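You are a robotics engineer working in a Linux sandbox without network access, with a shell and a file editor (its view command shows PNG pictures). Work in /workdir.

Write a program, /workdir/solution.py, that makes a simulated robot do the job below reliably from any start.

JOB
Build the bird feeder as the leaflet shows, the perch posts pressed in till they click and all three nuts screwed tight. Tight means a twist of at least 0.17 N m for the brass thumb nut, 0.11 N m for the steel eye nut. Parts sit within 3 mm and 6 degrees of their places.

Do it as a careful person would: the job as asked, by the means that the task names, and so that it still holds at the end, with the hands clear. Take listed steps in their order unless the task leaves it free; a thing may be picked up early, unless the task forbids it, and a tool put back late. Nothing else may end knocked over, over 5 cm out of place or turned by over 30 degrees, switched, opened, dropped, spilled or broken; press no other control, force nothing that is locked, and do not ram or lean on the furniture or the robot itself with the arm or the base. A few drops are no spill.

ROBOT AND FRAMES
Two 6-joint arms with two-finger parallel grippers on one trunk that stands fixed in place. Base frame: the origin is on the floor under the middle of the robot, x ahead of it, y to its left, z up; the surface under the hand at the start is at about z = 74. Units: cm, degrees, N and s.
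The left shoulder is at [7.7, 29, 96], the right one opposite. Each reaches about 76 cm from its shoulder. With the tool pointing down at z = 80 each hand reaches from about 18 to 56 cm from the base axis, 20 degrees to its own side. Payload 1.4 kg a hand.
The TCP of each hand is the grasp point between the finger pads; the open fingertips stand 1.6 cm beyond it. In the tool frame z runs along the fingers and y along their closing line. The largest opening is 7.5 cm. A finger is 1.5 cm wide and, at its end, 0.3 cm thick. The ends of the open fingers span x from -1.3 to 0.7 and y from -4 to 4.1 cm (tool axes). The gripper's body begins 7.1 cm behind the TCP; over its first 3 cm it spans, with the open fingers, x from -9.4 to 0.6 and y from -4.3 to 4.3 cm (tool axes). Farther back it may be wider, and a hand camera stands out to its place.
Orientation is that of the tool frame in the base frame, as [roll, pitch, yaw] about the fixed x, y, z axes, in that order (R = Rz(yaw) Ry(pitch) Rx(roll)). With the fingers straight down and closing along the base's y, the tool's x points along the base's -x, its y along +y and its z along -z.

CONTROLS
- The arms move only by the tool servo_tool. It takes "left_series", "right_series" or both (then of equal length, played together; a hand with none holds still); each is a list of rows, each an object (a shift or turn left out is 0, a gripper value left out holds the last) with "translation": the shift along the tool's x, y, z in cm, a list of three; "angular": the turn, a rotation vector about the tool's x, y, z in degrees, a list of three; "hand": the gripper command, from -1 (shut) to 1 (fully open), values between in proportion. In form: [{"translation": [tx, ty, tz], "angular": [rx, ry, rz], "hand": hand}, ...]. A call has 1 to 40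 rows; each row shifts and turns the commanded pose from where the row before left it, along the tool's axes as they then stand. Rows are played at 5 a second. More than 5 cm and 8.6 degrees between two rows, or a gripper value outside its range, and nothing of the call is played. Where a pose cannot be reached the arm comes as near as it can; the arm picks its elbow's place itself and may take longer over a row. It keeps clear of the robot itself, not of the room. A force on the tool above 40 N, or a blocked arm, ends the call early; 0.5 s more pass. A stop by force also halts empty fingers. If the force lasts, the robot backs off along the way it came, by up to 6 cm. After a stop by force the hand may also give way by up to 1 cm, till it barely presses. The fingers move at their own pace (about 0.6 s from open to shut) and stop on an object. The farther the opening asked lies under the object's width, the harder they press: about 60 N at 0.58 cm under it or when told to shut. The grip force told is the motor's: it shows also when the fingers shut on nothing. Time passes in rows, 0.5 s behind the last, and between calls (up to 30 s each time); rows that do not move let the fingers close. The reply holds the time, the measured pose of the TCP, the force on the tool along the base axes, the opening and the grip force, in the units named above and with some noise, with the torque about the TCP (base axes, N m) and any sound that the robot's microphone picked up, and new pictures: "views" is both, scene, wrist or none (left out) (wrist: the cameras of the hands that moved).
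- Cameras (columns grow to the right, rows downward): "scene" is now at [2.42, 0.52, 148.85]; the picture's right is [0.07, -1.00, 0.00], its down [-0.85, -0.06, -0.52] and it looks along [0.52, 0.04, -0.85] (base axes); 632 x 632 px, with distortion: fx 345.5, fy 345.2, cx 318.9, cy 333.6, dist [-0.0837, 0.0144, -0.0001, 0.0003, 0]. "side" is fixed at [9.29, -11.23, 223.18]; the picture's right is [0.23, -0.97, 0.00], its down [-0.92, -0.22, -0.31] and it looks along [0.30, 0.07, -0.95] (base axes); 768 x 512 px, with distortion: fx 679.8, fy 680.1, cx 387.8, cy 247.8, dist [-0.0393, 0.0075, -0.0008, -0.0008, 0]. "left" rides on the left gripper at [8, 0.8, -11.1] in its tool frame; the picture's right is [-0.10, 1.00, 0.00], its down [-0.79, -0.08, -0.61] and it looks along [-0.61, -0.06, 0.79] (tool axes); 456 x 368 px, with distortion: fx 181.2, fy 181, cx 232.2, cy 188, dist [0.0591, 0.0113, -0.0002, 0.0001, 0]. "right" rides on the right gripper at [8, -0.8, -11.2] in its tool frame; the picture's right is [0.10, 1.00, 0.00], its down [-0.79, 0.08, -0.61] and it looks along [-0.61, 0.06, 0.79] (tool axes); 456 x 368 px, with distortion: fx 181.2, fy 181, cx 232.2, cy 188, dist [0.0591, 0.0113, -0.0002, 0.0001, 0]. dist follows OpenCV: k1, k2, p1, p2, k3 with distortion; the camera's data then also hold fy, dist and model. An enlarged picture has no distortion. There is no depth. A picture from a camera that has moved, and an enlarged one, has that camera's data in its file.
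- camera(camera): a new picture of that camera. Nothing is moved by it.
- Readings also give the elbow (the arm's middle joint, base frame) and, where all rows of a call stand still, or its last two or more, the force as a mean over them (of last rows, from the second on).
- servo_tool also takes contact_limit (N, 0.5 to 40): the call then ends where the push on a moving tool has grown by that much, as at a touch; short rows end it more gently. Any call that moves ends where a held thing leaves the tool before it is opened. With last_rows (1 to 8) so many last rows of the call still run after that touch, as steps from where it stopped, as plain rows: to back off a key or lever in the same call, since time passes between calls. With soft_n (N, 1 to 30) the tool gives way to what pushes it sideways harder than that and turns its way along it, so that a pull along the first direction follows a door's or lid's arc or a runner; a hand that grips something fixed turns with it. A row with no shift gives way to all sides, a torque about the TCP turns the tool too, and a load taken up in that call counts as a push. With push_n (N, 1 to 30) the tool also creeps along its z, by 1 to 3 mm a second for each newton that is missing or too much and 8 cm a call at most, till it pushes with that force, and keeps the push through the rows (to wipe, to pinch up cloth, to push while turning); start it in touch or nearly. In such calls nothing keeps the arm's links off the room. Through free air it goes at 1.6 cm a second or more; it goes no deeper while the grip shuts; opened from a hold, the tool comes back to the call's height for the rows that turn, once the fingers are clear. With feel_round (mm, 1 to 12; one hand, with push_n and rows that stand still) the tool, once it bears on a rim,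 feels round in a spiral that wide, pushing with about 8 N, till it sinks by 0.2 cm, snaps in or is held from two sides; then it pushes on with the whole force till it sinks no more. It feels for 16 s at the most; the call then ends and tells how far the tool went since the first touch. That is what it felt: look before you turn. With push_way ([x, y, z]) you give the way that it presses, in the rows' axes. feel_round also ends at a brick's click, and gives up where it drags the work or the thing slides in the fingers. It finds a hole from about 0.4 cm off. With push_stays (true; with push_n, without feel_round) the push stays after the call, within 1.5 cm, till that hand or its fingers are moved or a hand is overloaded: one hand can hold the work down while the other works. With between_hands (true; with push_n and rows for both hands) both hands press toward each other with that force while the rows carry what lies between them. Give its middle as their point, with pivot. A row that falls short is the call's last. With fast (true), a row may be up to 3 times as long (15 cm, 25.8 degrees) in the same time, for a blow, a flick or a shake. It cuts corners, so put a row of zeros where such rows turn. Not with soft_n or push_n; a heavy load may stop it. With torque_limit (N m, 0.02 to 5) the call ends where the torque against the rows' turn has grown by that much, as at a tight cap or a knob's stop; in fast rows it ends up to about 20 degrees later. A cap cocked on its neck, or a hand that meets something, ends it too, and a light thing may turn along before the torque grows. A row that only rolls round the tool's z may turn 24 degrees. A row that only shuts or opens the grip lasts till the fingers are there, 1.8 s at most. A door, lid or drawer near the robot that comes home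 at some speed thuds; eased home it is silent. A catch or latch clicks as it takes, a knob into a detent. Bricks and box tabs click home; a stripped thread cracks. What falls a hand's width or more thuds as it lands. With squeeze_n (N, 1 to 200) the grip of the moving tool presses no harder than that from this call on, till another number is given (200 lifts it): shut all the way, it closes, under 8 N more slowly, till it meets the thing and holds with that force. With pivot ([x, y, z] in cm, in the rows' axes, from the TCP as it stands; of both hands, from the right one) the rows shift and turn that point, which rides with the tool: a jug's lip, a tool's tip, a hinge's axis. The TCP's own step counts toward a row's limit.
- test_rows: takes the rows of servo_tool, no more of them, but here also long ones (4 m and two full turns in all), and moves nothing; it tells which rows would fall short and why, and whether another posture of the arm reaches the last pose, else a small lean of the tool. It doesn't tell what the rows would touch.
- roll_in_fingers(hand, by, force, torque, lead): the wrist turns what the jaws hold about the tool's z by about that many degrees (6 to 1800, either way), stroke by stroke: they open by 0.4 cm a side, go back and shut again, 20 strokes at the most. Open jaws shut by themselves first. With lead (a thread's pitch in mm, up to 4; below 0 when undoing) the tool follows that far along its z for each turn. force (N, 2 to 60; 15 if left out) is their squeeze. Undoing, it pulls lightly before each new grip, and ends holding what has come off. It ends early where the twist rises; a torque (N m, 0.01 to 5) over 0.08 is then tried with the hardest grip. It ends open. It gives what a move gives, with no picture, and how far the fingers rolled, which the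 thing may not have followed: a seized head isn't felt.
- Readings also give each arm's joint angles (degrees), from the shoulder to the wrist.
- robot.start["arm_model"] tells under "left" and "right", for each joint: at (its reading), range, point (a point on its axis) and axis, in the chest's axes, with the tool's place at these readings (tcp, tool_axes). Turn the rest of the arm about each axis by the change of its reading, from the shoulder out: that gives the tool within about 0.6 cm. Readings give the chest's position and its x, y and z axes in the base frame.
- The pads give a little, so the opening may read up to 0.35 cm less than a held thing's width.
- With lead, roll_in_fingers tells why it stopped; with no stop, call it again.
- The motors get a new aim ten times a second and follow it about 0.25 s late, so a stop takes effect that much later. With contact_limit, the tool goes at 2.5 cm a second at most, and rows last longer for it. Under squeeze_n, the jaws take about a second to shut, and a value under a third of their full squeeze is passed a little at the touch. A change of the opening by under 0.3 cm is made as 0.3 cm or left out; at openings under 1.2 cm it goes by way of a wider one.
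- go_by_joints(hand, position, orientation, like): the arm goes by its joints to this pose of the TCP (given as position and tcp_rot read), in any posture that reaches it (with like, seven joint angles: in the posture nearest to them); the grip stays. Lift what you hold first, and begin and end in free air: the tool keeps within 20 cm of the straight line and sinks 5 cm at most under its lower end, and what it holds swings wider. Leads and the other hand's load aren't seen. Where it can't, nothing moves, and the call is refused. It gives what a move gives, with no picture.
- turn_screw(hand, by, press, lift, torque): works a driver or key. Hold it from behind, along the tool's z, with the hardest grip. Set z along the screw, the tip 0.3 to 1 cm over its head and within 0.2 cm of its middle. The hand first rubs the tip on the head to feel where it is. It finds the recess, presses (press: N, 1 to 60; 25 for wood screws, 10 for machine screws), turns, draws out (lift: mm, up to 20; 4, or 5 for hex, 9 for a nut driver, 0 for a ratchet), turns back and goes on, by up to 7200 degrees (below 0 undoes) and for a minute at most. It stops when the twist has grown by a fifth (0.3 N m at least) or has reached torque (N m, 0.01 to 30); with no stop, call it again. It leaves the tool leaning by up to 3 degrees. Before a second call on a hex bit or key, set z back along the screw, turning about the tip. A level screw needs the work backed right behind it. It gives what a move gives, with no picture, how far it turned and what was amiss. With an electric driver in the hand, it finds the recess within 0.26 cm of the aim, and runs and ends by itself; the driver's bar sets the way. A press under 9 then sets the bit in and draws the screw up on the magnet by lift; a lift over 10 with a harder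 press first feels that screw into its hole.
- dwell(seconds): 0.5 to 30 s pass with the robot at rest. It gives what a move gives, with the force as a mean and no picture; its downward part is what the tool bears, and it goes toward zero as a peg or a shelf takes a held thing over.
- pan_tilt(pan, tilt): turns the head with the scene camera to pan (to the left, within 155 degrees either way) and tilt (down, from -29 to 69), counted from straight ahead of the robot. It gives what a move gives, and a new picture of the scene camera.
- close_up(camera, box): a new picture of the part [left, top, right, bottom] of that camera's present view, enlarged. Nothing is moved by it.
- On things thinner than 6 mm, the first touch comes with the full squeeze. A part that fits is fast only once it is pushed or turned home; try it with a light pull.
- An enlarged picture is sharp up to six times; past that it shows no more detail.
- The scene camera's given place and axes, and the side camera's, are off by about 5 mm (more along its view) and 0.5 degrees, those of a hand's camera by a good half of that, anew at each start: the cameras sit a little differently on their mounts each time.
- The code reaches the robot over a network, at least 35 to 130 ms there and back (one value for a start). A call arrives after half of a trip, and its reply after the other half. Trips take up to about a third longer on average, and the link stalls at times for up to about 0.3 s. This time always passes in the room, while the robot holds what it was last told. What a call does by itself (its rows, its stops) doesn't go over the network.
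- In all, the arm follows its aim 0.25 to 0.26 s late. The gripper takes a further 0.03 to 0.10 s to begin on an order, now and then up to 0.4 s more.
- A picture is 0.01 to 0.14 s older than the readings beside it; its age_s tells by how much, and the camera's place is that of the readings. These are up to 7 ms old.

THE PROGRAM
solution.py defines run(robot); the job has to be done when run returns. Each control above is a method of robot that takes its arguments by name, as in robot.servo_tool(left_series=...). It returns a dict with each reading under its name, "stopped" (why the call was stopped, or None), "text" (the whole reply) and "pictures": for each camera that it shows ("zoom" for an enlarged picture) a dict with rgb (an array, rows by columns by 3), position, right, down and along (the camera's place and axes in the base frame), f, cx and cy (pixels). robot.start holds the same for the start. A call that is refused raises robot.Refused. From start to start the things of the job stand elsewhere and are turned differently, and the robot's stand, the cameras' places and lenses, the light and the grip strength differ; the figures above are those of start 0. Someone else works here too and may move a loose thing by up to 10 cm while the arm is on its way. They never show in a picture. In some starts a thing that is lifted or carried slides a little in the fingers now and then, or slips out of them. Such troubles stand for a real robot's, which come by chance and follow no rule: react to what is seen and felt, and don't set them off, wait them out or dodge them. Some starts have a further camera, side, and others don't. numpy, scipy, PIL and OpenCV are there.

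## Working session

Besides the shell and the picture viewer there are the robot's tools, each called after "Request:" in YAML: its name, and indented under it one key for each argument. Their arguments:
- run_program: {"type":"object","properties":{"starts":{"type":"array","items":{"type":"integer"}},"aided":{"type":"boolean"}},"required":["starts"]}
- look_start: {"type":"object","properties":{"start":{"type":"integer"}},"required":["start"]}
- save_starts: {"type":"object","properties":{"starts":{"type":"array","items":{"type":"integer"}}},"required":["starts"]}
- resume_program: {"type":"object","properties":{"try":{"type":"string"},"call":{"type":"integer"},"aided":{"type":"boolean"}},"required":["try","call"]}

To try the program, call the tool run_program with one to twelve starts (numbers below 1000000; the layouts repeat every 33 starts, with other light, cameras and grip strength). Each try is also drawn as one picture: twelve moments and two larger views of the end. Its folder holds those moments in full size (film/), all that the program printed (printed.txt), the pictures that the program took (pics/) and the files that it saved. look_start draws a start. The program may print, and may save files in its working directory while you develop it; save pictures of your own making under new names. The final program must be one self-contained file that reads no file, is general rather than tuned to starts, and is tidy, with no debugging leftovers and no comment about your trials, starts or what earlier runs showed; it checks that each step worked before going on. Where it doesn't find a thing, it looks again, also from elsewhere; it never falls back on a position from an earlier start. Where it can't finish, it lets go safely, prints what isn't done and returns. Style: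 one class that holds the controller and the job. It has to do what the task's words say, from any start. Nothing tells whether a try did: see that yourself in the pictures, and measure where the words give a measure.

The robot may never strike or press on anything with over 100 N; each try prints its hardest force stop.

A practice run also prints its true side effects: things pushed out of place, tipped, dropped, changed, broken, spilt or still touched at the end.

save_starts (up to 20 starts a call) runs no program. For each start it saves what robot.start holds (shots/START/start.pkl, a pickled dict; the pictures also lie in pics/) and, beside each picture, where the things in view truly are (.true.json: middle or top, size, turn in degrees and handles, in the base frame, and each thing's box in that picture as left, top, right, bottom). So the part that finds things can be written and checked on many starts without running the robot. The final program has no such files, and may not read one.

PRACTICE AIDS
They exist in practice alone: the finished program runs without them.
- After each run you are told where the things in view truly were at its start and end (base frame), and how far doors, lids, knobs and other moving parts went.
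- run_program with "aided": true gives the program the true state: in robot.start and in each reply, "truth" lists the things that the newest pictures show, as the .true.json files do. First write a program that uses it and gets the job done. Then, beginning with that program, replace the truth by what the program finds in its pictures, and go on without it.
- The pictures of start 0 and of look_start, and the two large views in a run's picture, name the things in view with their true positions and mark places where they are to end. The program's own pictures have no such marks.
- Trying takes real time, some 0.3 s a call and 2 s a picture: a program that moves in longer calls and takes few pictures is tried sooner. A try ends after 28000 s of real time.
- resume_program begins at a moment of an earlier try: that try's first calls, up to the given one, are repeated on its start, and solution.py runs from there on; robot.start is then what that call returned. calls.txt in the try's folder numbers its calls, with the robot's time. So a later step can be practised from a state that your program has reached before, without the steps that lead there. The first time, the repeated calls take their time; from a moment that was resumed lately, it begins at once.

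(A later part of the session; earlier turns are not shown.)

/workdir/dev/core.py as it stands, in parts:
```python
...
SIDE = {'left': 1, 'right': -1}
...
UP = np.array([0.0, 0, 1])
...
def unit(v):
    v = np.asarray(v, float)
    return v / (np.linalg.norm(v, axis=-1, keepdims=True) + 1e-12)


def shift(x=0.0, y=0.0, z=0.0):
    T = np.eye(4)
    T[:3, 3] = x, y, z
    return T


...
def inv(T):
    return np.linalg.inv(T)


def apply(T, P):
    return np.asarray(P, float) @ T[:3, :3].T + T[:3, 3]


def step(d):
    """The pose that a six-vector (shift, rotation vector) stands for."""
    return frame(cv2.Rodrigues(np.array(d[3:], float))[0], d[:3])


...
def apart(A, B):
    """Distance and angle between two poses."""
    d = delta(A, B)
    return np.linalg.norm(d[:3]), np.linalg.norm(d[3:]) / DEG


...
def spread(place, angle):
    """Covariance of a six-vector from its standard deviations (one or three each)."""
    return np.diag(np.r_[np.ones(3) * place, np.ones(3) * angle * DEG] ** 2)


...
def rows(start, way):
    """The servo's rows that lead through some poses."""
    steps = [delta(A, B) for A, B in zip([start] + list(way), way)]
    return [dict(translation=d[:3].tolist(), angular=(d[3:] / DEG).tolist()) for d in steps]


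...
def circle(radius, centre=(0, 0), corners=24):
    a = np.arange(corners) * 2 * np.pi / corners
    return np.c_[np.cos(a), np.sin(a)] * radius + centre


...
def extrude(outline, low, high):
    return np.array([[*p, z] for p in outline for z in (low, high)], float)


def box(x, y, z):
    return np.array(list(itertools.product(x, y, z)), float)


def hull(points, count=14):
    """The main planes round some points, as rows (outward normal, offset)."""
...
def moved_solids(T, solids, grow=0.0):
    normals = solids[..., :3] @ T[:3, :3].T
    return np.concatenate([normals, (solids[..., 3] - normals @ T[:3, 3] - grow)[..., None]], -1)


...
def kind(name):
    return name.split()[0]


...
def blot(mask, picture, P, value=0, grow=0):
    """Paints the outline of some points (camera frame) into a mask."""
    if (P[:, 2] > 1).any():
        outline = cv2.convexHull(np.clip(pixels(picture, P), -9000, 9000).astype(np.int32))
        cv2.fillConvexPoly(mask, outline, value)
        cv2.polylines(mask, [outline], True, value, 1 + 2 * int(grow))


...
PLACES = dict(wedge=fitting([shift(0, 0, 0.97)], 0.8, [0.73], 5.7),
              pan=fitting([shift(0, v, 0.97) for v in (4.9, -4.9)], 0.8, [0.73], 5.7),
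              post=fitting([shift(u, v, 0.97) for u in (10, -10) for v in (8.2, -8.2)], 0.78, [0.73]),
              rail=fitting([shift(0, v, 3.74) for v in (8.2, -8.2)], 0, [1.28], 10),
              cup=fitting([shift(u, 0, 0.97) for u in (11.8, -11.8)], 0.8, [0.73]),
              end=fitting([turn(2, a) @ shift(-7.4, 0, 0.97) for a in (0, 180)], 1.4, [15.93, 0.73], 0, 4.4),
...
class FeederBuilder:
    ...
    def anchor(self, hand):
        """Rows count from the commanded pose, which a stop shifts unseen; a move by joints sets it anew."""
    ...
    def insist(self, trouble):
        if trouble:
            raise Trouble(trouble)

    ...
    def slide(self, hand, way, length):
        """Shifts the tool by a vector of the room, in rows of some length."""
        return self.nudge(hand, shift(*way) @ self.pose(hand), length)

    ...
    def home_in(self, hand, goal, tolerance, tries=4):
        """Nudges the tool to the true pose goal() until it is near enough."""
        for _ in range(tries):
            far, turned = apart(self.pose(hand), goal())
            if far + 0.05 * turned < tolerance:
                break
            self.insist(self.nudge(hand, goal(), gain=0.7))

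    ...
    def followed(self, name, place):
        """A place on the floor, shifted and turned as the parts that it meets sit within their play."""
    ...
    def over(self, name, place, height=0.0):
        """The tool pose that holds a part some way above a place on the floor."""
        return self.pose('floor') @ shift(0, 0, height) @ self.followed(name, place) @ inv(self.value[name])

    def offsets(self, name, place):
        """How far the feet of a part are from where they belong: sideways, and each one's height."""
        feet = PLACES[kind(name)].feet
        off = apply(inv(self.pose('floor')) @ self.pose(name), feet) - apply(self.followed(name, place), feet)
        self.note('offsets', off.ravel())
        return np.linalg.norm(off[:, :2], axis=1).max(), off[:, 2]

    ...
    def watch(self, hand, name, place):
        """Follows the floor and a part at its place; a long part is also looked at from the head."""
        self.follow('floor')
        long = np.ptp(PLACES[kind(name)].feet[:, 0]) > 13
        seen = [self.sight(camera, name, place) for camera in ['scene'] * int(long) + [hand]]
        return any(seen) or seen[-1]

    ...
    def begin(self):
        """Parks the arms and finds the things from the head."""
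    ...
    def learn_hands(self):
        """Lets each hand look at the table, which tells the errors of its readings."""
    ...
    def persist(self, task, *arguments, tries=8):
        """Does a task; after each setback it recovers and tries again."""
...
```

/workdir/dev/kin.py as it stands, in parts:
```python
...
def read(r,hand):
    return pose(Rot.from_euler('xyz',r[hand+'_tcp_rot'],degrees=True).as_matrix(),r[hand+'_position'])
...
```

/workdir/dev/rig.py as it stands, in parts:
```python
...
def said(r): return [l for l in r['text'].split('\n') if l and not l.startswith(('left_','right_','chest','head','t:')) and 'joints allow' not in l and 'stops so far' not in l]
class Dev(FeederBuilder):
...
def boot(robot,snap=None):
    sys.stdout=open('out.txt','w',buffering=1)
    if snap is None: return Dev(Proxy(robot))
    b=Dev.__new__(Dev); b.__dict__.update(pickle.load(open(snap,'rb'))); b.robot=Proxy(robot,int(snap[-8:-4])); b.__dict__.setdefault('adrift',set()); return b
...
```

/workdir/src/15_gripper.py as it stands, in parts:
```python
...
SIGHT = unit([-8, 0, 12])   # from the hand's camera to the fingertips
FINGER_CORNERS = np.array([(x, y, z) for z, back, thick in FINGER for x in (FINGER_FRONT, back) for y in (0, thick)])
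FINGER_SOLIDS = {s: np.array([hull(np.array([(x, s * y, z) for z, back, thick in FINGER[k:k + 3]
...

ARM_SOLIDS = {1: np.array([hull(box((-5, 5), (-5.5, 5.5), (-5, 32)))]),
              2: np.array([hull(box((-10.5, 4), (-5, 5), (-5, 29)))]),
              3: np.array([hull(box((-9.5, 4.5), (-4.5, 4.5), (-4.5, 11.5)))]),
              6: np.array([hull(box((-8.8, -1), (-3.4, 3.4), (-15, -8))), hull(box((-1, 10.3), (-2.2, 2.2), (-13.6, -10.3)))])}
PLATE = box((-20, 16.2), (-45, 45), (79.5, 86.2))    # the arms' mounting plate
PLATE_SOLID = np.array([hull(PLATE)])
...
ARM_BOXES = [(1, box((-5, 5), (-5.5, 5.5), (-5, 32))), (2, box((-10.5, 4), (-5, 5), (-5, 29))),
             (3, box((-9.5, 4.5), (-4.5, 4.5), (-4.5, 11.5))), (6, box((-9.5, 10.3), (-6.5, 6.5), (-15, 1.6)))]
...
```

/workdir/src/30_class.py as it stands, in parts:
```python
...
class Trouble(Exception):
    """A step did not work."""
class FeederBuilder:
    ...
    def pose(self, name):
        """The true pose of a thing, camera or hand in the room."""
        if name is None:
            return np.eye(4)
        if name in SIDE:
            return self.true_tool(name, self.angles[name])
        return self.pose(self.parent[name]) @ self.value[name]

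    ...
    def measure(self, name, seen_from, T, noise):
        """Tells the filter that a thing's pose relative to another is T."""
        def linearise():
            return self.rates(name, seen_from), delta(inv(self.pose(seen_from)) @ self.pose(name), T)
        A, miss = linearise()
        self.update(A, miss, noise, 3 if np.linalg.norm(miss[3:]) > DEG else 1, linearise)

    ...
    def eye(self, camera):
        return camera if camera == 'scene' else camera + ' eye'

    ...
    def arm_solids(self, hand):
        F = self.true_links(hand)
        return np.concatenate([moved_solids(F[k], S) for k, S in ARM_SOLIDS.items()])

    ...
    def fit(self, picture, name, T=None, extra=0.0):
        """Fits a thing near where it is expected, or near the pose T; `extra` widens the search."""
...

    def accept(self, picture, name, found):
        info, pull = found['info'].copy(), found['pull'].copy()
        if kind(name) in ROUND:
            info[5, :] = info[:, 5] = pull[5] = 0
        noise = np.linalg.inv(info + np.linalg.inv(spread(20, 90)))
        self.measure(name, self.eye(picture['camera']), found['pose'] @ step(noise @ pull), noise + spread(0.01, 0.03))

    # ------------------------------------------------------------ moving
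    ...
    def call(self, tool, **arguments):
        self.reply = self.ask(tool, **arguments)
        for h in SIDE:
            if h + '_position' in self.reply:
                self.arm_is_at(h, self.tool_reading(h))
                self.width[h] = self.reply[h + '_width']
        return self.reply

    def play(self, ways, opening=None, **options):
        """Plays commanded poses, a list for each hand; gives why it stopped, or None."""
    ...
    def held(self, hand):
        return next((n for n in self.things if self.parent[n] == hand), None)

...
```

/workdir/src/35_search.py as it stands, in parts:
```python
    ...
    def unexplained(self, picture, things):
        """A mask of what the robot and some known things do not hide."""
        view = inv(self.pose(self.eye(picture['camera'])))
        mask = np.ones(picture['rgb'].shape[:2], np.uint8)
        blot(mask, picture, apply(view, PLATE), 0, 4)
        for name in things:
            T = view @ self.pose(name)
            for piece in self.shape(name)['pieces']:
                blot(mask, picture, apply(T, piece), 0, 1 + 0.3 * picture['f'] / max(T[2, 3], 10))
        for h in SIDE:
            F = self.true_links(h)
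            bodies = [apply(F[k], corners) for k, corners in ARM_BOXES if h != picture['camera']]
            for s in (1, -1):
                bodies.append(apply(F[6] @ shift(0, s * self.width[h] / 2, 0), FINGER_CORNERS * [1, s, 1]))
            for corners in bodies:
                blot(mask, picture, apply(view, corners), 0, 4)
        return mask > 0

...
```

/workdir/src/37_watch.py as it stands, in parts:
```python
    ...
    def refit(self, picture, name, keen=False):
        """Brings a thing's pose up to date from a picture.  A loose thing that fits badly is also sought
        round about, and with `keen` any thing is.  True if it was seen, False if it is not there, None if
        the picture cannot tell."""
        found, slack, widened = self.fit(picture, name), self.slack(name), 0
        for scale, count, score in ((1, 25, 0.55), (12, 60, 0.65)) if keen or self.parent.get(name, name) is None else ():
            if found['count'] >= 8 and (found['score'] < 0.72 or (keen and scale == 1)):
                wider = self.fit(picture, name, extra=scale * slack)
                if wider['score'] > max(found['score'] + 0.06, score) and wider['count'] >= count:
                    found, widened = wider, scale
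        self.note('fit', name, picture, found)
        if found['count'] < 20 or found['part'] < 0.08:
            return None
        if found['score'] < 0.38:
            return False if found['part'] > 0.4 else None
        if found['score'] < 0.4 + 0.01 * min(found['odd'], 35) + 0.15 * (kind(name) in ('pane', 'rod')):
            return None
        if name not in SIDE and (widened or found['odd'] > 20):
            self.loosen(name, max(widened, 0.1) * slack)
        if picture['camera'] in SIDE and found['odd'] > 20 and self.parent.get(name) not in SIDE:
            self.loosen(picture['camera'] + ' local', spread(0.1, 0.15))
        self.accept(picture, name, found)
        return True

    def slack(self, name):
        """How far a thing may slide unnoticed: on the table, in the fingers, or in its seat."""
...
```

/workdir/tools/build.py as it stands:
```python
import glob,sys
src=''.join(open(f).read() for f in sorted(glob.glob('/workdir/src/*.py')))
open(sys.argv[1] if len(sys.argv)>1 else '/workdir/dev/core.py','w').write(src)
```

View /workdir/tmp/a.jpg

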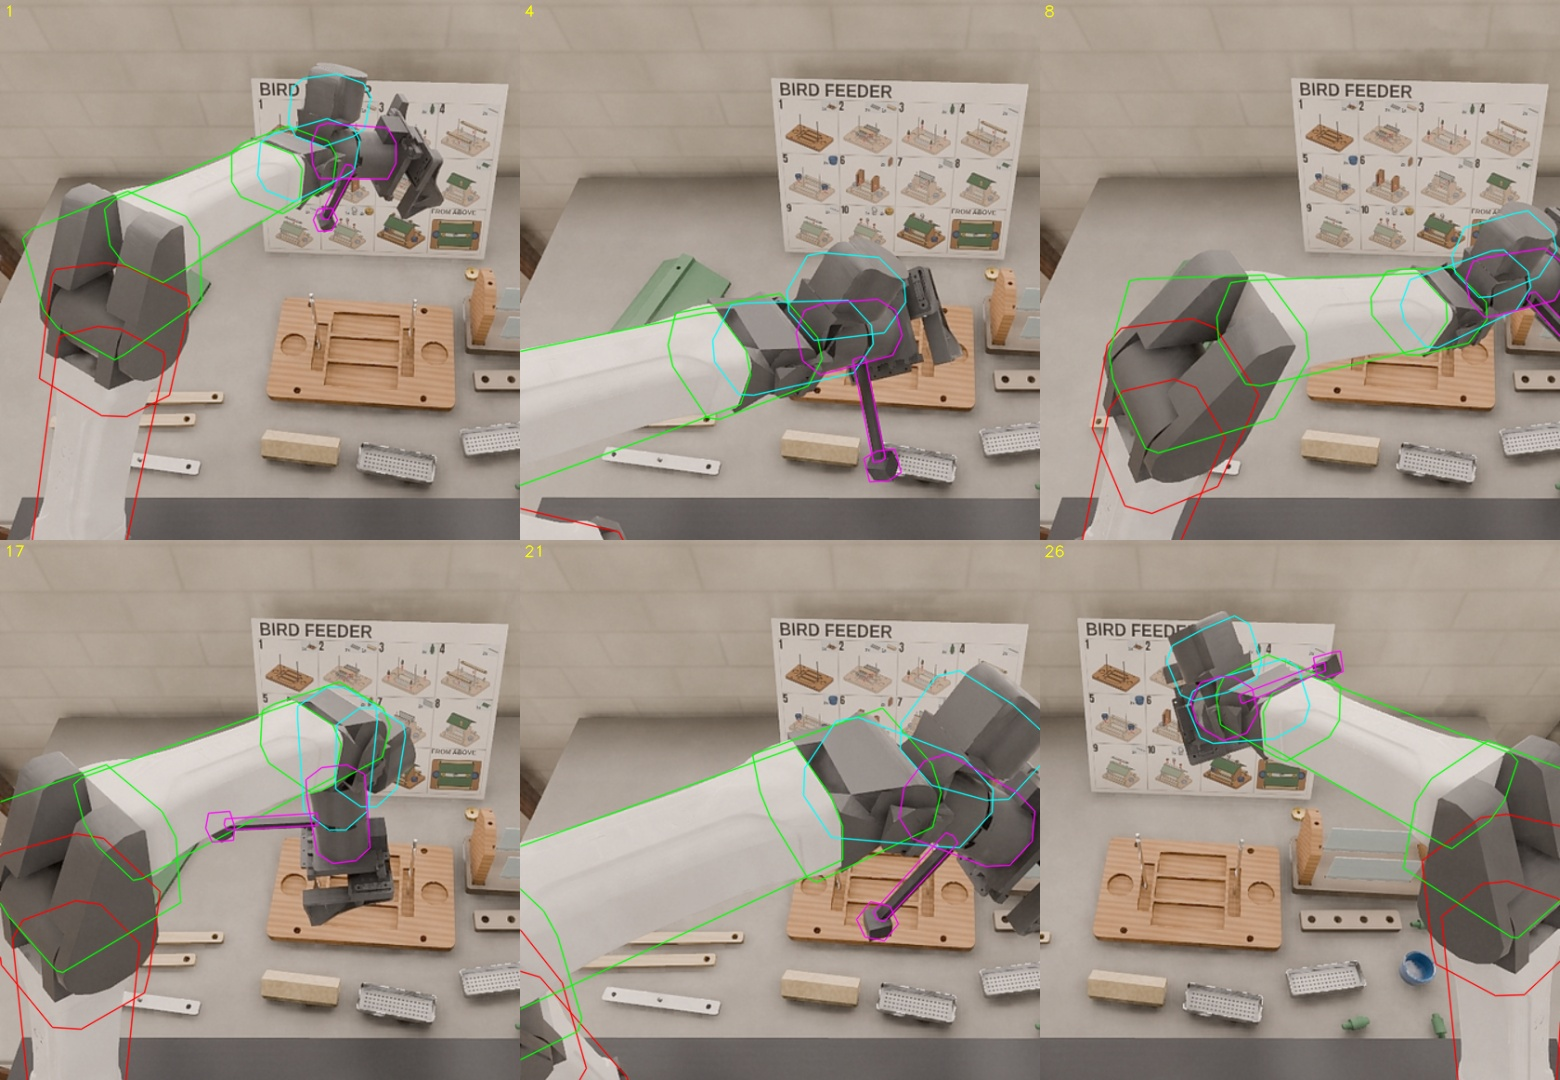

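```bash
cd /workdir; python3 - <<'E'
s=open('src/15_gripper.py').read()
a=s.index('ARM_SOLIDS = {'); b=s.index('PLATE = box')
s=s[:a]+'''
def arm_pieces(s):
    """An arm as it looks from outside: convex pieces, each with the link that carries it."""
    beams = [(1, 0, 3, 3.6, 0, 24), (1, 0, 3.5, 4.4, 21, 29.5), (2, -4.7, 4.7, 4, -3, 5), (2, -6, 2.8, 3.3, 3, 21),
             (2, -6, 2.8, 3.8, 19, 27), (3, -5.5, 3.5, 3, 3, 10.5), (3, 0, 3, 3, -2, 10), (6, -4.4, 3.1, 3.1, -17, -8.5)]
    pieces = [(link, extrude(circle(1, corners=8) * [a, b] * 1.12 + [x, 0], low, high)) for link, x, a, b, low, high in beams]
    return pieces + [(6, box((-2, 8), (-0.45, 0.45), (-12.75, -11.85)) @ [[1, 0.065 * s, 0], [0, 1, 0], [0, 0, 1]] + [0, 0.29 * s, 0]),
                     (6, box((7.5, 9.8), (-1.1, 1.1), (-13.1, -10.8)) + [0, 0.85 * s, 0])]


ARM_PIECES = {hand: [(link, corners, hull(corners)) for link, corners in arm_pieces(s)] for hand, s in SIDE.items()}
'''+s[b:]
open('src/15_gripper.py','w').write(s)
s=open('src/30_class.py').read()
s=s.replace("        return np.concatenate([moved_solids(F[k], S) for k, S in ARM_SOLIDS.items()])","        return np.array([moved_solids(F[link], solid, 0.25) for link, _, solid in ARM_PIECES[hand]])")
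open('src/30_class.py','w').write(s)
s=open('src/35_search.py').read()
s=s.replace("            bodies = [apply(F[k], corners) for k, corners in ARM_BOXES if h != picture['camera']]","            bodies = [apply(F[link], corners) for link, corners, _ in ARM_PIECES[h] + [(6, CARRIAGE, None)] if h != picture['camera']]")
s=s.replace("                blot(mask, picture, apply(view, corners), 0, 4)","                blot(mask, picture, apply(view, corners), 0, 4 + 0.015 * picture['f'] * (picture['camera'] == 'scene'))")
open('src/35_search.py','w').write(s)
s=open('src/15_gripper.py').read()
s=s.replace("FINGER_CORNERS = ","CARRIAGE = box((-9.4, 0.7), (-6.4, 6.4), (-8.8, -6.1))\nFINGER_CORNERS = ",1)
open('src/15_gripper.py','w').write(s)
E
python3 tools/build.py; grep -n "MOVE\|SNAP\|SETBACK" runs/026_start10/out.txt | cut -c1-170 | head -70
```

```text
45:SNAP 44 ('learn_hands', ()) t=34 wall 82 cpu 9 {'servo_tool': 21, 'pan_tilt': 3, 'close_up': 48}
47:SNAP 45 ('pull_floor', (51,)) t=34 wall 84 cpu 10 {'servo_tool': 21, 'pan_tilt': 3, 'close_up': 50}
48:#45 34s MOVE wedge left fit cost 2.3 w3.9 tilt 6 slant 0 to [41.95  0.89 75.19] grasp at [-3.6  0.   2.6]
97:SNAP 90 ('install', ('wedge',)) t=72 wall 169 cpu 13 {'servo_tool': 75, 'pan_tilt': 3, 'close_up': 78}
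98:#90 72s MOVE pan 1 right fit cost 2.9 w4.0 tilt 10 slant 0 to [46.82  0.55 74.98] grasp at [ 2.32 -0.    2.66]
139:SNAP 124 ('install', ('pan',)) t=120 wall 236 cpu 17 {'servo_tool': 119, 'pan_tilt': 3, 'close_up': 96}
140:#124 120s MOVE pan 2 left fit cost 1.9 w4.0 tilt 10 slant 0 to [37.09  1.15 75.06] grasp at [ 3.82 -0.    2.66]
196:SNAP 177 ('install', ('pan',)) t=165 wall 299 cpu 20 {'servo_tool': 158, 'pan_tilt': 3, 'close_up': 117}
198:SNAP 178 ('pull_floor', (40,)) t=165 wall 300 cpu 20 {'servo_tool': 158, 'pan_tilt': 3, 'close_up': 118}
199:#178 165s MOVE post 3 right table cost 3.9 w4.0 tilt 15 slant 0 to [26.   -2.02 74.8 ] grasp at [0.16 1.13 2.03]
217:#200 196s MOVE post 3 left fit cost 1.9 w1.6 tilt 45 slant 0 to [34.57 11.39 75.08] grasp at [0.   0.88 2.7 ]
329:SNAP 311 ('install', ('post',)) t=289 wall 483 cpu 28 {'servo_tool': 285, 'pan_tilt': 3, 'close_up': 165}
341:SNAP 327 ('fasten', ('post 3',)) t=304 wall 504 cpu 29 {'servo_tool': 302, 'pan_tilt': 3, 'close_up': 169}
342:#327 304s MOVE post 4 right table cost 3.4 w1.6 tilt 20 slant 0 to [27.    2.02 74.8 ] grasp at [0.   1.14 2.16]
347:#334 318s SETBACK post 4 is not where it was [('install', 2485), ('carry_out', 2015), ('pick', 1946), ('close_on', 1923), ('make_sure', 1904)]
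348:SNAP 334 setback t=318 wall 525 cpu 31 {'servo_tool': 317, 'pan_tilt': 3, 'close_up': 173}
373:#347 324s MOVE post 4 right table cost 3.9 w1.6 tilt 20 slant 0 to [27.    2.02 74.8 ] grasp at [0.   1.14 1.81]
391:#368 354s MOVE post 4 left fit cost 2.2 w1.6 tilt 40 slant 0 to [50.95 10.3  74.94] grasp at [0.   0.83 2.78]
426:SNAP 398 ('install', ('post',)) t=388 wall 645 cpu 40 {'servo_tool': 388, 'pan_tilt': 3, 'close_up': 213}
441:SNAP 416 ('fasten', ('post 4',)) t=405 wall 666 cpu 40 {'servo_tool': 405, 'pan_tilt': 3, 'close_up': 217}
442:#416 405s MOVE post 1 right fit cost 4.7 w1.6 tilt 45 slant 15 to [33.23 -8.5  75.11] grasp at [0.   1.06 2.81]
479:SNAP 446 ('install', ('post',)) t=437 wall 717 cpu 43 {'servo_tool': 437, 'pan_tilt': 3, 'close_up': 233}
493:SNAP 463 ('fasten', ('post 1',)) t=465 wall 755 cpu 44 {'servo_tool': 470, 'pan_tilt': 3, 'close_up': 236}
494:#463 465s MOVE post 2 right table cost 6.9 w1.6 tilt 5 slant 0 to [ 24.31 -12.1   74.8 ] grasp at [0.   1.05 2.09]
513:#485 500s MOVE post 2 right fit cost 6.0 w1.6 tilt 50 slant 0 to [49.57 -9.63 74.99] grasp at [0.   1.09 2.43]
548:SNAP 514 ('install', ('post',)) t=523 wall 835 cpu 51 {'servo_tool': 524, 'pan_tilt': 3, 'close_up': 257}
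562:SNAP 529 ('fasten', ('post 2',)) t=538 wall 854 cpu 52 {'servo_tool': 539, 'pan_tilt': 3, 'close_up': 260}
563:#529 538s MOVE rail 2 left fit cost 1.5 w1.8 tilt 0 slant 0 to [33.9   1.46 77.86] grasp at [-0.1   0.    1.85]
834:#672 640s SETBACK rail 2 does not go in [('install', 2485), ('carry_out', 2019), ('fit_in', 2140), ('lead_in', 2110)]
835:SNAP 672 setback t=640 wall 1058 cpu 62 {'servo_tool': 659, 'pan_tilt': 3, 'close_up': 334}
992:SNAP 753 ('install', ('rail',)) t=698 wall 1248 cpu 71 {'servo_tool': 767, 'pan_tilt': 3, 'close_up': 408}
993:#753 698s MOVE rail 1 left fit cost 1.9 w1.8 tilt 15 slant 0 to [49.66  1.   77.74] grasp at [-0.08  0.    1.87]
1076:SNAP 800 ('install', ('rail',)) t=736 wall 1320 cpu 75 {'servo_tool': 809, 'pan_tilt': 3, 'close_up': 435}
1077:#800 736s MOVE cup 2 right fit cost 1.4 w4.8 tilt 15 slant 0 to [ 40.55 -10.12  75.05] grasp at [-0.01 -0.03  2.86]
1111:SNAP 830 ('install', ('cup',)) t=769 wall 1368 cpu 78 {'servo_tool': 839, 'pan_tilt': 3, 'close_up': 449}
1112:#830 769s MOVE cup 1 right table cost 0.3 w4.8 tilt 0 slant 0 to [26. 13. 74.] grasp at [0.   0.1  2.55]
1127:#851 797s MOVE cup 1 left fit cost 0.2 w4.8 tilt 0 slant 0 to [42.34 13.4  75.01] grasp at [-0.05 -0.09  2.55]
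1162:SNAP 883 ('install', ('cup',)) t=835 wall 1470 cpu 84 {'servo_tool': 912, 'pan_tilt': 3, 'close_up': 472}
1163:SNAP 883 ('fetch_from_behind', ()) t=835 wall 1470 cpu 85 {'servo_tool': 912, 'pan_tilt': 3, 'close_up': 472}
1164:#883 835s MOVE end 1 right fit cost 1.6 w1.8 tilt 20 slant 0 to [40.81 -5.62 75.04] grasp at [ 0.    2.76 10.15]
1234:SNAP 930 ('install', ('end',)) t=876 wall 1548 cpu 89 {'servo_tool': 960, 'pan_tilt': 3, 'close_up': 498}
1235:#930 876s MOVE end 2 right fit cost 4.4 w1.8 tilt 45 slant 0 to [41.96  9.15 75.02] grasp at [-0.   -2.81 10.07]
1416:#1052 986s SETBACK end 2 does not go in [('install', 2485), ('carry_out', 2019), ('fit_in', 2140), ('lead_in', 2110)]
1417:SNAP 1052 setback t=986 wall 1776 cpu 97 {'servo_tool': 1129, 'pan_tilt': 3, 'close_up': 550}
1508:SNAP 1106 ('install', ('end',)) t=1032 wall 1884 cpu 103 {'servo_tool': 1193, 'pan_tilt': 3, 'close_up': 588}
1509:#1106 1032s MOVE pane 2 right fit cost 0.4 w0.3 tilt 15 slant 0 to [37.61  1.34 78.06] grasp at [-0.15  0.    6.97]
1840:#1266 1140s SETBACK pane 2 does not go in [('install', 2485), ('carry_out', 2019), ('fit_in', 2140), ('lead_in', 2110)]
1841:SNAP 1266 setback t=1140 wall 2195 cpu 118 {'servo_tool': 1377, 'pan_tilt': 3, 'close_up': 702}
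1981:#1332 1194s SETBACK pane 2 does not sit in its place [('install', 2475), ('fit_in', 2144), ('check_seat', 2164)]
1982:SNAP 1332 setback t=1194 wall 2317 cpu 126 {'servo_tool': 1440, 'pan_tilt': 3, 'close_up': 752}
2007:#1342 1194s MOVE pane 2 left fit cost 0.5 w0.3 tilt 15 slant 0 to [37.64  1.34 78.07] grasp at [ 0.15 -0.    6.97]
2098:#1391 1238s SETBACK pane 2 does not sit in its place [('install', 2485), ('carry_out', 2019), ('fit_in', 2144), ('check_seat', 2164)]
2099:SNAP 1391 setback t=1238 wall 2446 cpu 134 {'servo_tool': 1510, 'pan_tilt': 3, 'close_up': 804}
2124:#1401 1238s MOVE pane 2 left fit cost 0.7 w0.3 tilt 15 slant 0 to [37.64  1.34 78.07] grasp at [ 0.15 -0.    6.97]
2222:SNAP 1453 ('install', ('pane',)) t=1284 wall 2565 cpu 142 {'servo_tool': 1570, 'pan_tilt': 3, 'close_up': 855}
2223:#1453 1284s MOVE pane 1 right fit cost 1.4 w0.3 tilt 20 slant 0 to [44.42  1.17 78.02] grasp at [-2.66  0.    6.95]
2554:#1626 1404s SETBACK pane 1 does not go in [('install', 2485), ('carry_out', 2019), ('fit_in', 2140), ('lead_in', 2110)]
2555:SNAP 1626 setback t=1404 wall 2920 cpu 156 {'servo_tool': 1799, 'pan_tilt': 3, 'close_up': 968}
2898:#1784 1511s SETBACK pane 1 does not go in [('install', 2475), ('fit_in', 2140), ('lead_in', 2110)]
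2899:SNAP 1784 setback t=1511 wall 3184 cpu 172 {'servo_tool': 1939, 'pan_tilt': 3, 'close_up': 1077}
3118:#1884 1583s SETBACK pane 1 jams [('install', 2475), ('fit_in', 2141), ('lower', 2128)]
3119:SNAP 1884 setback t=1583 wall 3385 cpu 185 {'servo_tool': 2044, 'pan_tilt': 3, 'close_up': 1161}
3217:#1929 1627s SETBACK pane 1 does not sit in its place [('install', 2475), ('fit_in', 2144), ('check_seat', 2164)]
3218:SNAP 1929 setback t=1627 wall 3496 cpu 193 {'servo_tool': 2101, 'pan_tilt': 3, 'close_up': 1207}
3244:#1939 1627s SETBACK pane 1 is out of reach [('install', 2483), ('make_way', 2413)]
3245:SNAP 1939 setback t=1627 wall 3510 cpu 197 {'servo_tool': 2101, 'pan_tilt': 3, 'close_up': 1218}
3273:    elif w[0]=='setback': print('#%d %.0fs SETBACK'%(s.robot.n,s.robot.t),w[1],[(f.name,f.lineno) for f in traceback.extract_tb(w[1].__traceback__)[1:]] if isinstanc
```

```bash
cd /workdir; awk '$1>=200 && $1<=262 && $1 ~ /^[0-9]+$/' runs/026_start10/moves.txt | cut -c1-170 | sed 's/servo_tool//'; echo; awk '$1>=1106 && $1<=1180 && $1 ~ /^[0-9]+$/' runs/026_start10/moves.txt | cut -c1-170| sed 's/servo_tool//'
```

```text
201 203.3 (4.6)  {} rows[30] r p[-5.65, -50.08, 88.93] F[1.1, 1.0, -0.5] M[0.04, -0.02, 0.03] w5.15 f0.0
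202 209.7 (4.2)  {} rows[29] l p[25.89, 0.74, 81.78] F[0.7, 0.3, 0.4] M[0.03, 0.01, 0.01] w3.92 f0.0
205 211.0 (0.8)  {} rows[2] l p[25.64, 1.0, 77.74] F[1.2, -0.4, 0.6] M[0.03, 0.02, 0.03] w3.92 f0.1
207 211.9 (0.7)  {} rows[1] l p[25.87, 1.03, 77.46] F[0.7, 0.6, 0.7] M[0.02, 0.05, 0.07] w3.92 f0.0
208 212.7 (0.5)  {} rows[1] l p[25.92, 1.34, 77.5] F[-0.3, -0.9, -0.5] M[0.01, 0.0, 0.03] w3.92 f0.0
209 214.5 (1.1)  {} rows[6] l p[25.89, 1.54, 75.87] F[-0.3, -0.2, 0.8] M[0.01, 0.02, 0.01] w3.92 f0.1
211 215.3 (0.7)  {} rows[1] l p[25.93, 1.11, 75.87] F[-1.7, 0.5, 0.4] M[-0.03, 0.0, -0.05] w3.92 f0.1
212 216.1 (0.6)  {} rows[1] l p[25.98, 1.22, 75.86] F[0.6, 0.2, 0.0] M[-0.01, 0.0, -0.02] w3.92 f0.0
213 217.7 (1.2)  {'squeeze_n': 50} rows[1] l p[25.95, 1.25, 75.84] F[0.7, 0.6, -0.3] M[-0.01, -0.01, 0.02] w1.46 f48.4
214 219.3 (1.7)  {} rows[5] l p[25.94, 1.23, 79.77] F[-0.1, 0.0, -2.4] M[-0.04, -0.01, 0.02] w1.46 f48.1
217 223.1 (3.7)  {} rows[14] l p[33.98, 11.78, 82.21] F[-0.8, 0.3, 0.2] M[0.0, -0.01, 0.03] w1.46 f48.5
221 224.7 (1.5)  {} rows[3] l p[33.97, 12.01, 78.83] F[-0.4, -0.9, 0.5] M[0.0, 0.01, 0.05] w1.46 f48.5
224 225.7 (1.0)  {} rows[1] l p[34.02, 11.98, 78.56] F[-0.1, -0.9, -0.4] M[0.02, 0.02, 0.01] w1.46 f48.5
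225 226.5 (0.8)  {} rows[1] l p[34.01, 12.1, 78.47] F[-0.3, -0.7, 0.0] M[-0.02, 0.03, 0.02] w1.46 f48.4
226 227.2 (0.8)  {} rows[1] l p[33.97, 12.1, 78.5] F[-0.3, -0.4, -1.1] M[0.03, 0.01, 0.04] w1.46 f48.0
227 228.8 (2.0)  {} rows[5] l p[34.04, 12.29, 78.13] F[-2.4, 0.0, 5.4] M[-0.03, 0.08, 0.04] w1.46 f48.5
230 230.1 (1.4)  {} rows[2] l p[34.07, 12.16, 78.62] F[0.8, -0.3, -1.0] M[-0.02, -0.02, 0.0] w1.46 f48.3
231 230.9 (0.9)  {} rows[1] l p[33.99, 12.13, 78.47] F[-0.2, -0.3, -1.2] M[0.02, 0.01, 0.01] w1.46 f48.2
232 232.4 (1.9)  {} rows[5] l p[34.06, 12.27, 78.15] F[-0.1, -0.4, 3.6] M[-0.02, 0.02, 0.02] w1.46 f47.6
235 233.7 (1.4)  {} rows[2] l p[33.92, 12.24, 78.57] F[-0.9, -0.9, -0.6] M[0.03, -0.06, 0.01] w1.46 f48.6
236 234.5 (1.0)  {} rows[1] l p[33.92, 12.24, 78.56] F[-0.2, -1.1, -0.5] M[0.02, 0.0, -0.04] w1.46 f48.6
237 235.2 (0.9)  {} rows[1] l p[34.03, 12.09, 78.62] F[0.4, 0.6, 0.4] M[0.04, -0.02, -0.03] w1.46 f48.4
238 236.0 (1.7)  {} rows[1] l p[33.98, 12.09, 78.4] F[-0.2, -0.9, -0.8] M[0.0, -0.02, -0.02] w1.46 f48.1
239 236.8 (1.2)  {} rows[1] l p[33.89, 12.15, 78.5] F[0.4, -1.2, -0.4] M[0.0, -0.04, 0.03] w1.46 f48.4
240 238.3 (1.8)  {} rows[5] l p[33.91, 12.24, 78.14] F[-0.6, 0.5, 4.6] M[0.0, 0.08, 0.02] w1.46 f48.5
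243 239.6 (1.9)  {} rows[2] l p[33.92, 12.17, 78.6] F[0.9, -0.6, -0.8] M[-0.02, -0.03, 0.03] w1.46 f48.7
244 240.4 (0.9)  {} rows[1] l p[33.88, 12.11, 78.49] F[-0.3, 0.0, 0.3] M[0.02, 0.0, 0.03] w1.46 f47.9
245 241.1 (0.9)  {} rows[1] l p[33.96, 12.17, 78.42] F[0.1, 0.0, -0.3] M[0.0, -0.05, -0.05] w1.46 f48.7
246 241.9 (0.8)  {} rows[1] l p[33.87, 12.11, 78.42] F[0.6, -0.1, -2.3] M[-0.01, 0.01, 0.0] w1.46 f48.7
247 242.7 (0.9)  {} rows[1] l p[33.87, 12.11, 78.42] F[0.4, -1.2, -1.3] M[0.02, -0.02, 0.01] w1.46 f48.3
248 244.2 (1.9)  {} rows[5] l p[34.06, 12.2, 78.12] F[-0.1, -0.3, 3.7] M[0.02, 0.03, 0.03] w1.46 f48.6
251 245.5 (1.2)  {} rows[2] l p[34.01, 12.09, 78.68] F[0.5, 0.5, -0.7] M[0.0, -0.03, -0.04] w1.46 f48.8
252 246.3 (0.8)  {} rows[1] l p[33.92, 12.1, 78.48] F[0.6, -0.1, 0.4] M[0.02, 0.01, -0.01] w1.46 f49.1
253 247.9 (1.8)  {} rows[5] l p[33.99, 12.19, 78.12] F[-1.4, 1.0, 3.9] M[-0.04, 0.04, -0.01] w1.46 f48.3
256 249.2 (1.2)  {} rows[2] l p[33.98, 12.01, 78.51] F[-0.2, -0.4, -0.3] M[0.02, -0.05, 0.01] w1.46 f48.4
257 249.9 (1.0)  {} rows[1] l p[33.92, 12.19, 78.55] F[-0.1, -1.9, -1.3] M[0.02, -0.03, -0.02] w1.46 f49.0
258 250.7 (0.8)  {} rows[1] l p[33.93, 12.26, 78.45] F[-0.1, -0.2, 0.8] M[-0.04, -0.03, -0.03] w1.46 f47.9
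259 251.4 (0.9)  {} rows[1] l p[33.95, 12.15, 78.43] F[0.1, -0.2, -0.5] M[0.0, 0.02, 0.0] w1.46 f48.2
260 252.2 (0.8)  {} rows[1] l p[34.04, 12.15, 78.44] F[-0.7, 0.6, 0.3] M[-0.04, 0.03, 0.01] w1.46 f48.3
261 253.8 (2.0)  {} rows[5] l p[34.17, 12.34, 78.13] F[-0.7, 0.8, 4.4] M[-0.03, 0.07, -0.03] w1.46 f48.3

1107 1036.2 (2.7)  {} rows[13] r p[49.33, -28.92, 87.43] F[-1.9, -0.1, -0.9] M[-0.03, -0.03, -0.02] w2.66 f0.0
1110 1037.7 (0.9)  {} rows[2] r p[49.19, -29.44, 83.28] F[0.1, 0.3, 0.9] M[0.0, 0.02, -0.02] w2.66 f0.2
1112 1038.5 (1.1)  {} rows[1] r p[49.61, -29.14, 83.33] F[-2.2, -0.1, 1.2] M[0.0, 0.01, 0.0] w2.66 f0.1
1113 1040.3 (1.9)  {} rows[6] r p[49.71, -29.13, 81.57] F[-0.7, -0.5, 0.3] M[0.02, -0.03, 0.02] w2.66 f0.1
1115 1041.3 (0.9)  {} rows[1] r p[49.53, -29.02, 81.24] F[3.0, -0.2, -0.4] M[-0.02, 0.03, 0.01] w2.66 f0.1
1116 1042.0 (0.7)  {} rows[1] r p[49.62, -29.08, 81.34] F[-1.8, 0.0, -0.1] M[-0.03, -0.02, -0.03] w2.66 f0.1
1117 1043.2 (1.5)  {'squeeze_n': 45} rows[1] r p[49.62, -28.96, 81.43] F[-0.5, 0.4, -0.5] M[0.0, -0.02, -0.04] w0.22 f56.4
1118 1044.6 (2.1)  {} rows[4] r p[49.61, -29.08, 85.43] F[-0.4, 0.8, -1.4] M[0.02, -0.03, 0.01] w0.22 f56.0
1121 1048.3 (5.3)  {} rows[13] r p[37.77, 1.34, 95.77] F[-0.4, -1.3, -0.3] M[-0.05, 0.04, 0.02] w0.22 f55.9
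1125 1050.4 (2.7)  {} rows[3] r p[37.9, 1.67, 92.0] F[-2.9, -3.2, -1.2] M[-0.01, 0.0, 0.02] w0.22 f55.8
1130 1052.3 (2.9)  {} rows[2] r p[37.76, 1.47, 92.66] F[0.8, 2.1, 1.1] M[-0.03, 0.0, -0.05] w0.22 f56.3
1131 1053.1 (2.7)  {} rows[1] r p[37.8, 1.25, 93.07] F[1.9, 2.3, 0.4] M[-0.04, 0.03, -0.04] w0.22 f56.1
1132 1053.9 (1.9)  {} rows[1] r p[37.79, 1.17, 93.13] F[-0.2, 1.1, 0.0] M[-0.06, 0.06, -0.05] w0.22 f55.7
1133 1054.6 (2.5)  {} rows[1] r p[37.76, 1.13, 93.12] F[-1.5, -0.6, 1.1] M[-0.12, 0.06, -0.02] w0.22 f56.3
1134 1056.4 (6.2)  {} rows[6] r p[37.58, 1.06, 92.61] F[-1.6, 2.5, 9.9] M[-0.59, 0.12, -0.08] w0.22 f56.1
1140 1058.7 (4.0)  {} rows[3] r p[37.98, 1.32, 93.2] F[-1.1, -0.5, -1.6] M[0.0, 0.0, 0.01] w0.22 f56.3
1141 1059.4 (3.3)  {} rows[1] r p[38.02, 1.21, 93.09] F[-1.0, -1.8, -0.2] M[-0.02, 0.01, 0.06] w0.22 f56.1
1142 1060.2 (3.0)  {} rows[1] r p[38.01, 1.11, 93.09] F[1.4, 2.9, 2.8] M[-0.05, 0.06, -0.02] w0.22 f56.1
1143 1061.0 (2.5)  {} rows[1] r p[37.91, 0.96, 92.96] F[-0.4, 0.9, 3.9] M[-0.16, 0.08, -0.07] w0.22 f56.5
1144 1061.7 (2.5)  {} rows[1] r p[37.92, 1.02, 92.93] F[-2.2, -0.9, 1.1] M[-0.06, 0.05, -0.05] w0.22 f55.9
1145 1063.5 (6.2)  {} rows[6] r p[37.65, 1.08, 92.3] F[-1.2, 2.7, 11.1] M[-0.61, 0.11, -0.12] w0.22 f55.9
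1151 1065.7 (3.3)  {} rows[3] r p[37.97, 1.07, 93.02] F[-0.2, 0.4, -1.1] M[0.02, 0.01, -0.03] w0.22 f56.2
1152 1066.5 (1.6)  {} rows[1] r p[38.18, 0.99, 93.09] F[2.1, 3.1, 0.3] M[-0.03, 0.03, -0.02] w0.22 f55.9
1153 1067.3 (1.8)  {} rows[1] r p[38.12, 1.06, 93.17] F[-2.0, -0.6, -1.3] M[-0.01, -0.02, 0.02] w0.22 f56.0
1154 1068.0 (1.3)  {} rows[1] r p[38.1, 1.0, 93.22] F[1.5, 2.1, 0.7] M[-0.01, 0.01, 0.02] w0.22 f56.0
1155 1070.0 (5.8)  {} rows[7] r p[37.79, 0.84, 92.58] F[-1.0, 0.9, 8.9] M[-0.52, 0.05, -0.08] w0.22 f55.8
1161 1072.3 (4.2)  {} rows[3] r p[38.19, 1.06, 93.24] F[-2.4, -0.8, -1.2] M[0.0, 0.02, 0.03] w0.22 f56.1
1162 1073.1 (1.7)  {} rows[1] r p[38.19, 1.06, 93.23] F[-1.0, -0.5, -0.6] M[0.02, 0.0, -0.05] w0.22 f55.4
1163 1073.9 (1.2)  {} rows[1] r p[38.13, 0.98, 93.26] F[2.7, 1.6, 0.3] M[-0.02, 0.0, -0.01] w0.22 f56.4
1164 1075.8 (4.6)  {} rows[7] r p[37.7, 0.8, 92.56] F[1.9, 1.5, 9.5] M[-0.53, 0.09, -0.05] w0.22 f56.0
1170 1078.1 (3.9)  {} rows[3] r p[38.02, 0.99, 93.28] F[-0.6, -0.5, -0.2] M[0.03, 0.02, -0.01] w0.22 f56.0
1171 1078.8 (2.1)  {} rows[1] r p[38.2, 0.98, 93.44] F[-2.7, -1.2, -0.2] M[-0.03, -0.04, 0.01] w0.22 f56.0
1172 1079.7 (1.4)  {} rows[1] r p[37.95, 1.09, 93.41] F[2.5, 1.8, 0.1] M[-0.04, 0.04, 0.02] w0.22 f55.8
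1173 1080.5 (1.0)  {} rows[1] r p[38.05, 1.14, 93.5] F[-2.5, -1.7, -1.5] M[0.03, -0.05, 0.01] w0.22 f55.7
1174 1082.4 (3.8)  {} rows[7] r p[37.79, 1.0, 92.64] F[-2.3, -0.8, 7.2] M[-0.49, 0.1, -0.08] w0.22 f55.5
1180 1084.6 (2.3)  {} rows[3] r p[38.07, 1.08, 93.43] F[-1.4, -0.4, -1.2] M[0.0, -0.02, -0.03] w0.22 f56.0
```

```bash
cd /workdir; python3 - <<'E'
s=open('src/37_watch.py').read()
s=s.replace("""        found, slack, widened = self.fit(picture, name), self.slack(name), 0
        for scale, count, score in ((1, 25, 0.55), (12, 60, 0.65)) if keen or self.parent.get(name, name) is None else ():
""","""        found, slack, widened = self.fit(picture, name), self.slack(name), 0
        roams = (keen or self.parent.get(name, name) is None) and not self.edge_on(picture, name)
        for scale, count, score in ((1, 25, 0.55), (12, 60, 0.65)) if roams else ():
""")
open('src/37_watch.py','w').write(s)
s=open('src/30_class.py').read()
s=s.replace("""    def accept(self, picture, name, found):
""","""    def edge_on(self, picture, name):
        \"\"\"Whether a picture shows a pane so narrow that it tells nothing about its place within its own plane.\"\"\"
        return kind(name) == 'pane' and abs(unit((inv(self.pose(name)) @ self.pose(self.eye(picture['camera'])))[:3, 3] - 4 * UP)[1]) < 0.2

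    def accept(self, picture, name, found):
""")
s=s.replace("""        self.measure(name, self.eye(picture['camera']), found['pose'] @ step(noise @ pull), noise + spread(0.01, 0.03))
""","""        flaws = spread((0.5, 0.01, 0.5), (0.03, 5, 0.03)) if self.edge_on(picture, name) else spread(0.01, 0.03)
        self.measure(name, self.eye(picture['camera']), found['pose'] @ step(noise @ pull), noise + flaws)
""")
open('src/30_class.py','w').write(s)
E
cat > dev/exp1.py <<'E'
from rig import *
class Exp(Dev):
    plan_={}
    def path(s,hand,pts):
        """pts: offsets in floor axes from the present command"""
        R=s.pose('floor')[:3,:3]; C=s.command[hand]
        return [shift(*(R@p))@C for p in pts]
    def touch(s,hand):
        return (s.reading[hand][:3,3]-s.command[hand][:3,3]),np.array(s.reply[hand+'_force']),np.array(s.reply[hand+'_ft_torque'])
    def method(s,hand,m,h,place):
        """h: height of feet above the rim now"""
        def helix(n,r0,r1,z0,z1,per=6):
            a=s.rng.random()*6.28+np.arange(n)*2*np.pi/per; r=np.linspace(r0,r1,n)
            return list(np.c_[r*np.cos(a),r*np.sin(a),np.linspace(z0,z1,n)-h])
        end=[np.array([0,0,-0.6-h])]
        if m=='N': s.play({hand:s.path(hand,np.linspace([0,0,0],end[0],6)[1:])})
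        if m=='H1': s.play({hand:s.path(hand,[np.array([0,0,0.1-h])]+helix(20,0.08,0.3,0,-0.5)+end)})
        if m=='H2': s.play({hand:s.path(hand,[np.array([0,0,0.1-h])]+helix(26,0.1,0.5,-0.05,-0.35,7)+helix(3,0.3,0.1,-0.4,-0.55)+end)})
        if m=='W':
            o=np.sign(place[1,3])
            s.play({hand:s.path(hand,[np.array([0,o*y,z-h]) for y,z in((0.3,h),(0.45,0.3),(0.45,0.05),(0.4,0.05),(0.25,0.05),(0.1,0.05),(-0.05,0.05),(-0.2,0.05),(-0.3,0),(-0.3,-0.15),(-0.2,-0.3),(-0.1,-0.45),(0,-0.6))])})
        if m in'PF':
            s.play({hand:s.path(hand,[np.array([0,0,0.1-h])])})
            way=(s.reading[hand][:3,:3].T@-UP).tolist()
            if m=='P': h=0; r=s.call('servo_tool',**{hand+'_series':rows(s.command[hand],s.path(hand,helix(24,0.08,0.4,0,0)+[np.zeros(3)]))},push_n=2,push_way=way)
            else: r=s.call('servo_tool',**{hand+'_series':[dict(translation=[0,0,0])]*2},push_n=5,push_way=way,feel_round=3)
            print('   said',said(r)); s.command[hand]=s.reading[hand]; s.adrift.add(hand)
    def trial(s,hand,place,rise,clear,m,size):
        name=s.held(hand); a=s.rng.random()*6.28; off=size*np.array([np.cos(a),np.sin(a)])
        aim=shift(*off,0)@place
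        s.anchor(hand)
        s.home_in(hand,lambda:s.over(name,aim,rise+clear),0.14,2)
        f0,g0,t0=s.pose('floor'),s.value[name].copy(),s.robot.t; z0=s.reading[hand][2,3]
        feet=PLACES[kind(name)].feet
        o0=apply(inv(f0)@s.pose(name),feet)-apply(s.followed(name,place),feet); h=o0[:,2].mean()-rise
        s.method(hand,m,h,place); t=s.robot.t-t0
        lag,F,M=s.touch(hand); dz=s.reading[hand][2,3]-z0+h
        if F[2]>3: s.slide(hand,UP*min(0.06*F[2],0.5),0.3)
        s.watch(hand,name,place); aside,hs=s.offsets(name,place)
        print('TRIAL',kind(name),m,'off',o0[:,:2].ravel(),'t%.1f'%t,'dz %.2f'%dz,'lag',lag,'F',F,'M',M,'seen',hs-rise,'%.2f'%aside,'floor %.2f %.1f'%apart(f0,s.pose('floor')),'hand %.2f %.1f'%apart(g0,s.value[name]),'IN' if hs.max()<rise-0.3 and aside<0.45 else 'OUT')
        return hs,aside
    def lead_in(s,hand,place,rise,clear,on_rod):
        name=s.held(hand)
        if on_rod: return Dev.lead_in(s,hand,place,rise,clear,on_rod)
        todo=s.plan_.pop(kind(name),[])
        for k in range(len(todo)+12):
            hs,aside=s.trial(hand,place,rise,clear,*(todo[k] if k<len(todo) else (('W','H1')[k%2] if kind(name)=='pane' else 'H1',0.0)))
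            if k>=len(todo) and hs.max()<rise-0.3 and aside<0.45: return
            s.insist(s.slide(hand,(rise+clear+0.1-hs.min())*UP,0.45))
            if apart(s.pose(name),s.pose('floor')@shift(0,0,rise+clear)@place)[1]>2: s.watch(hand,name,place)
        raise Trouble('not in')
def main(robot):
    b=boot(robot); b.__class__=Exp; b.keep=True
    try:
        b.begin(); b.learn_hands(); x,y=b.pose('floor')[:2,3]
        role=min({'A':(42.5,3.3),'B':(42.4,1.5),'C':(43.9,-1.1),'D':(42.8,15.1)}.items(),key=lambda kv:np.hypot(kv[1][0]-x,kv[1][1]-y))[0]; print('role',role,x,y)
        mix=lambda ms,n,size=0.15:[(m,size) for _ in range(n) for m in ms]
        if role=='A':
            b.plan_=dict(post=mix(['N','H1','H2','P','F'],4),rail=mix(['N','H1','H2','P','F'],4))
            while not any(sum(abs(b.seat[n][1,3]-v)<1 for n in b.seat if kind(n)=='post')==2 for v in(8.2,-8.2)):
                b.persist(b.install,'post')
                for n in [n for n in b.seat if kind(n)=='post' and n not in b.fast]: b.persist(b.fasten,n)
            v=next(v for v in(8.2,-8.2) if sum(abs(b.seat[n][1,3]-v)<1 for n in b.seat if kind(n)=='post')==2)
            PLACES['rail'].poses[:]=[shift(0,v,3.74)]
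            b.persist(b.install,'rail')
        if role in'BC':
            b.plan_=dict(end=mix(['N','H1','H2'],2),pane=mix(['N','H1','H2','W'],5,0.1))
            for k in('end','end','pane'): b.persist(b.install,k)
            b.plan_=dict(pane=mix(['W','H1'],3,0.1)+mix(['F'],3,0.1))
            b.persist(b.install,'pane')
        if role=='D':
            b.plan_=dict(bar=mix(['N','H1','H2'],6,0.2)+mix(['F','P'],2,0.2),roof=mix(['N','H1','H2'],5,0.2))
            for k in('end','end','roof','bar'): b.persist(b.install,k)
    except Exception: print(traceback.format_exc())
E
cat > solution.py <<'E'
import sys; sys.path.insert(0,'/workdir/dev')
from exp1 import main
def run(robot): main(robot)
E
python3 tools/build.py; python3 -c "
import sys; sys.path.insert(0,'dev'); import exp1"
```

```text
(no output)
```

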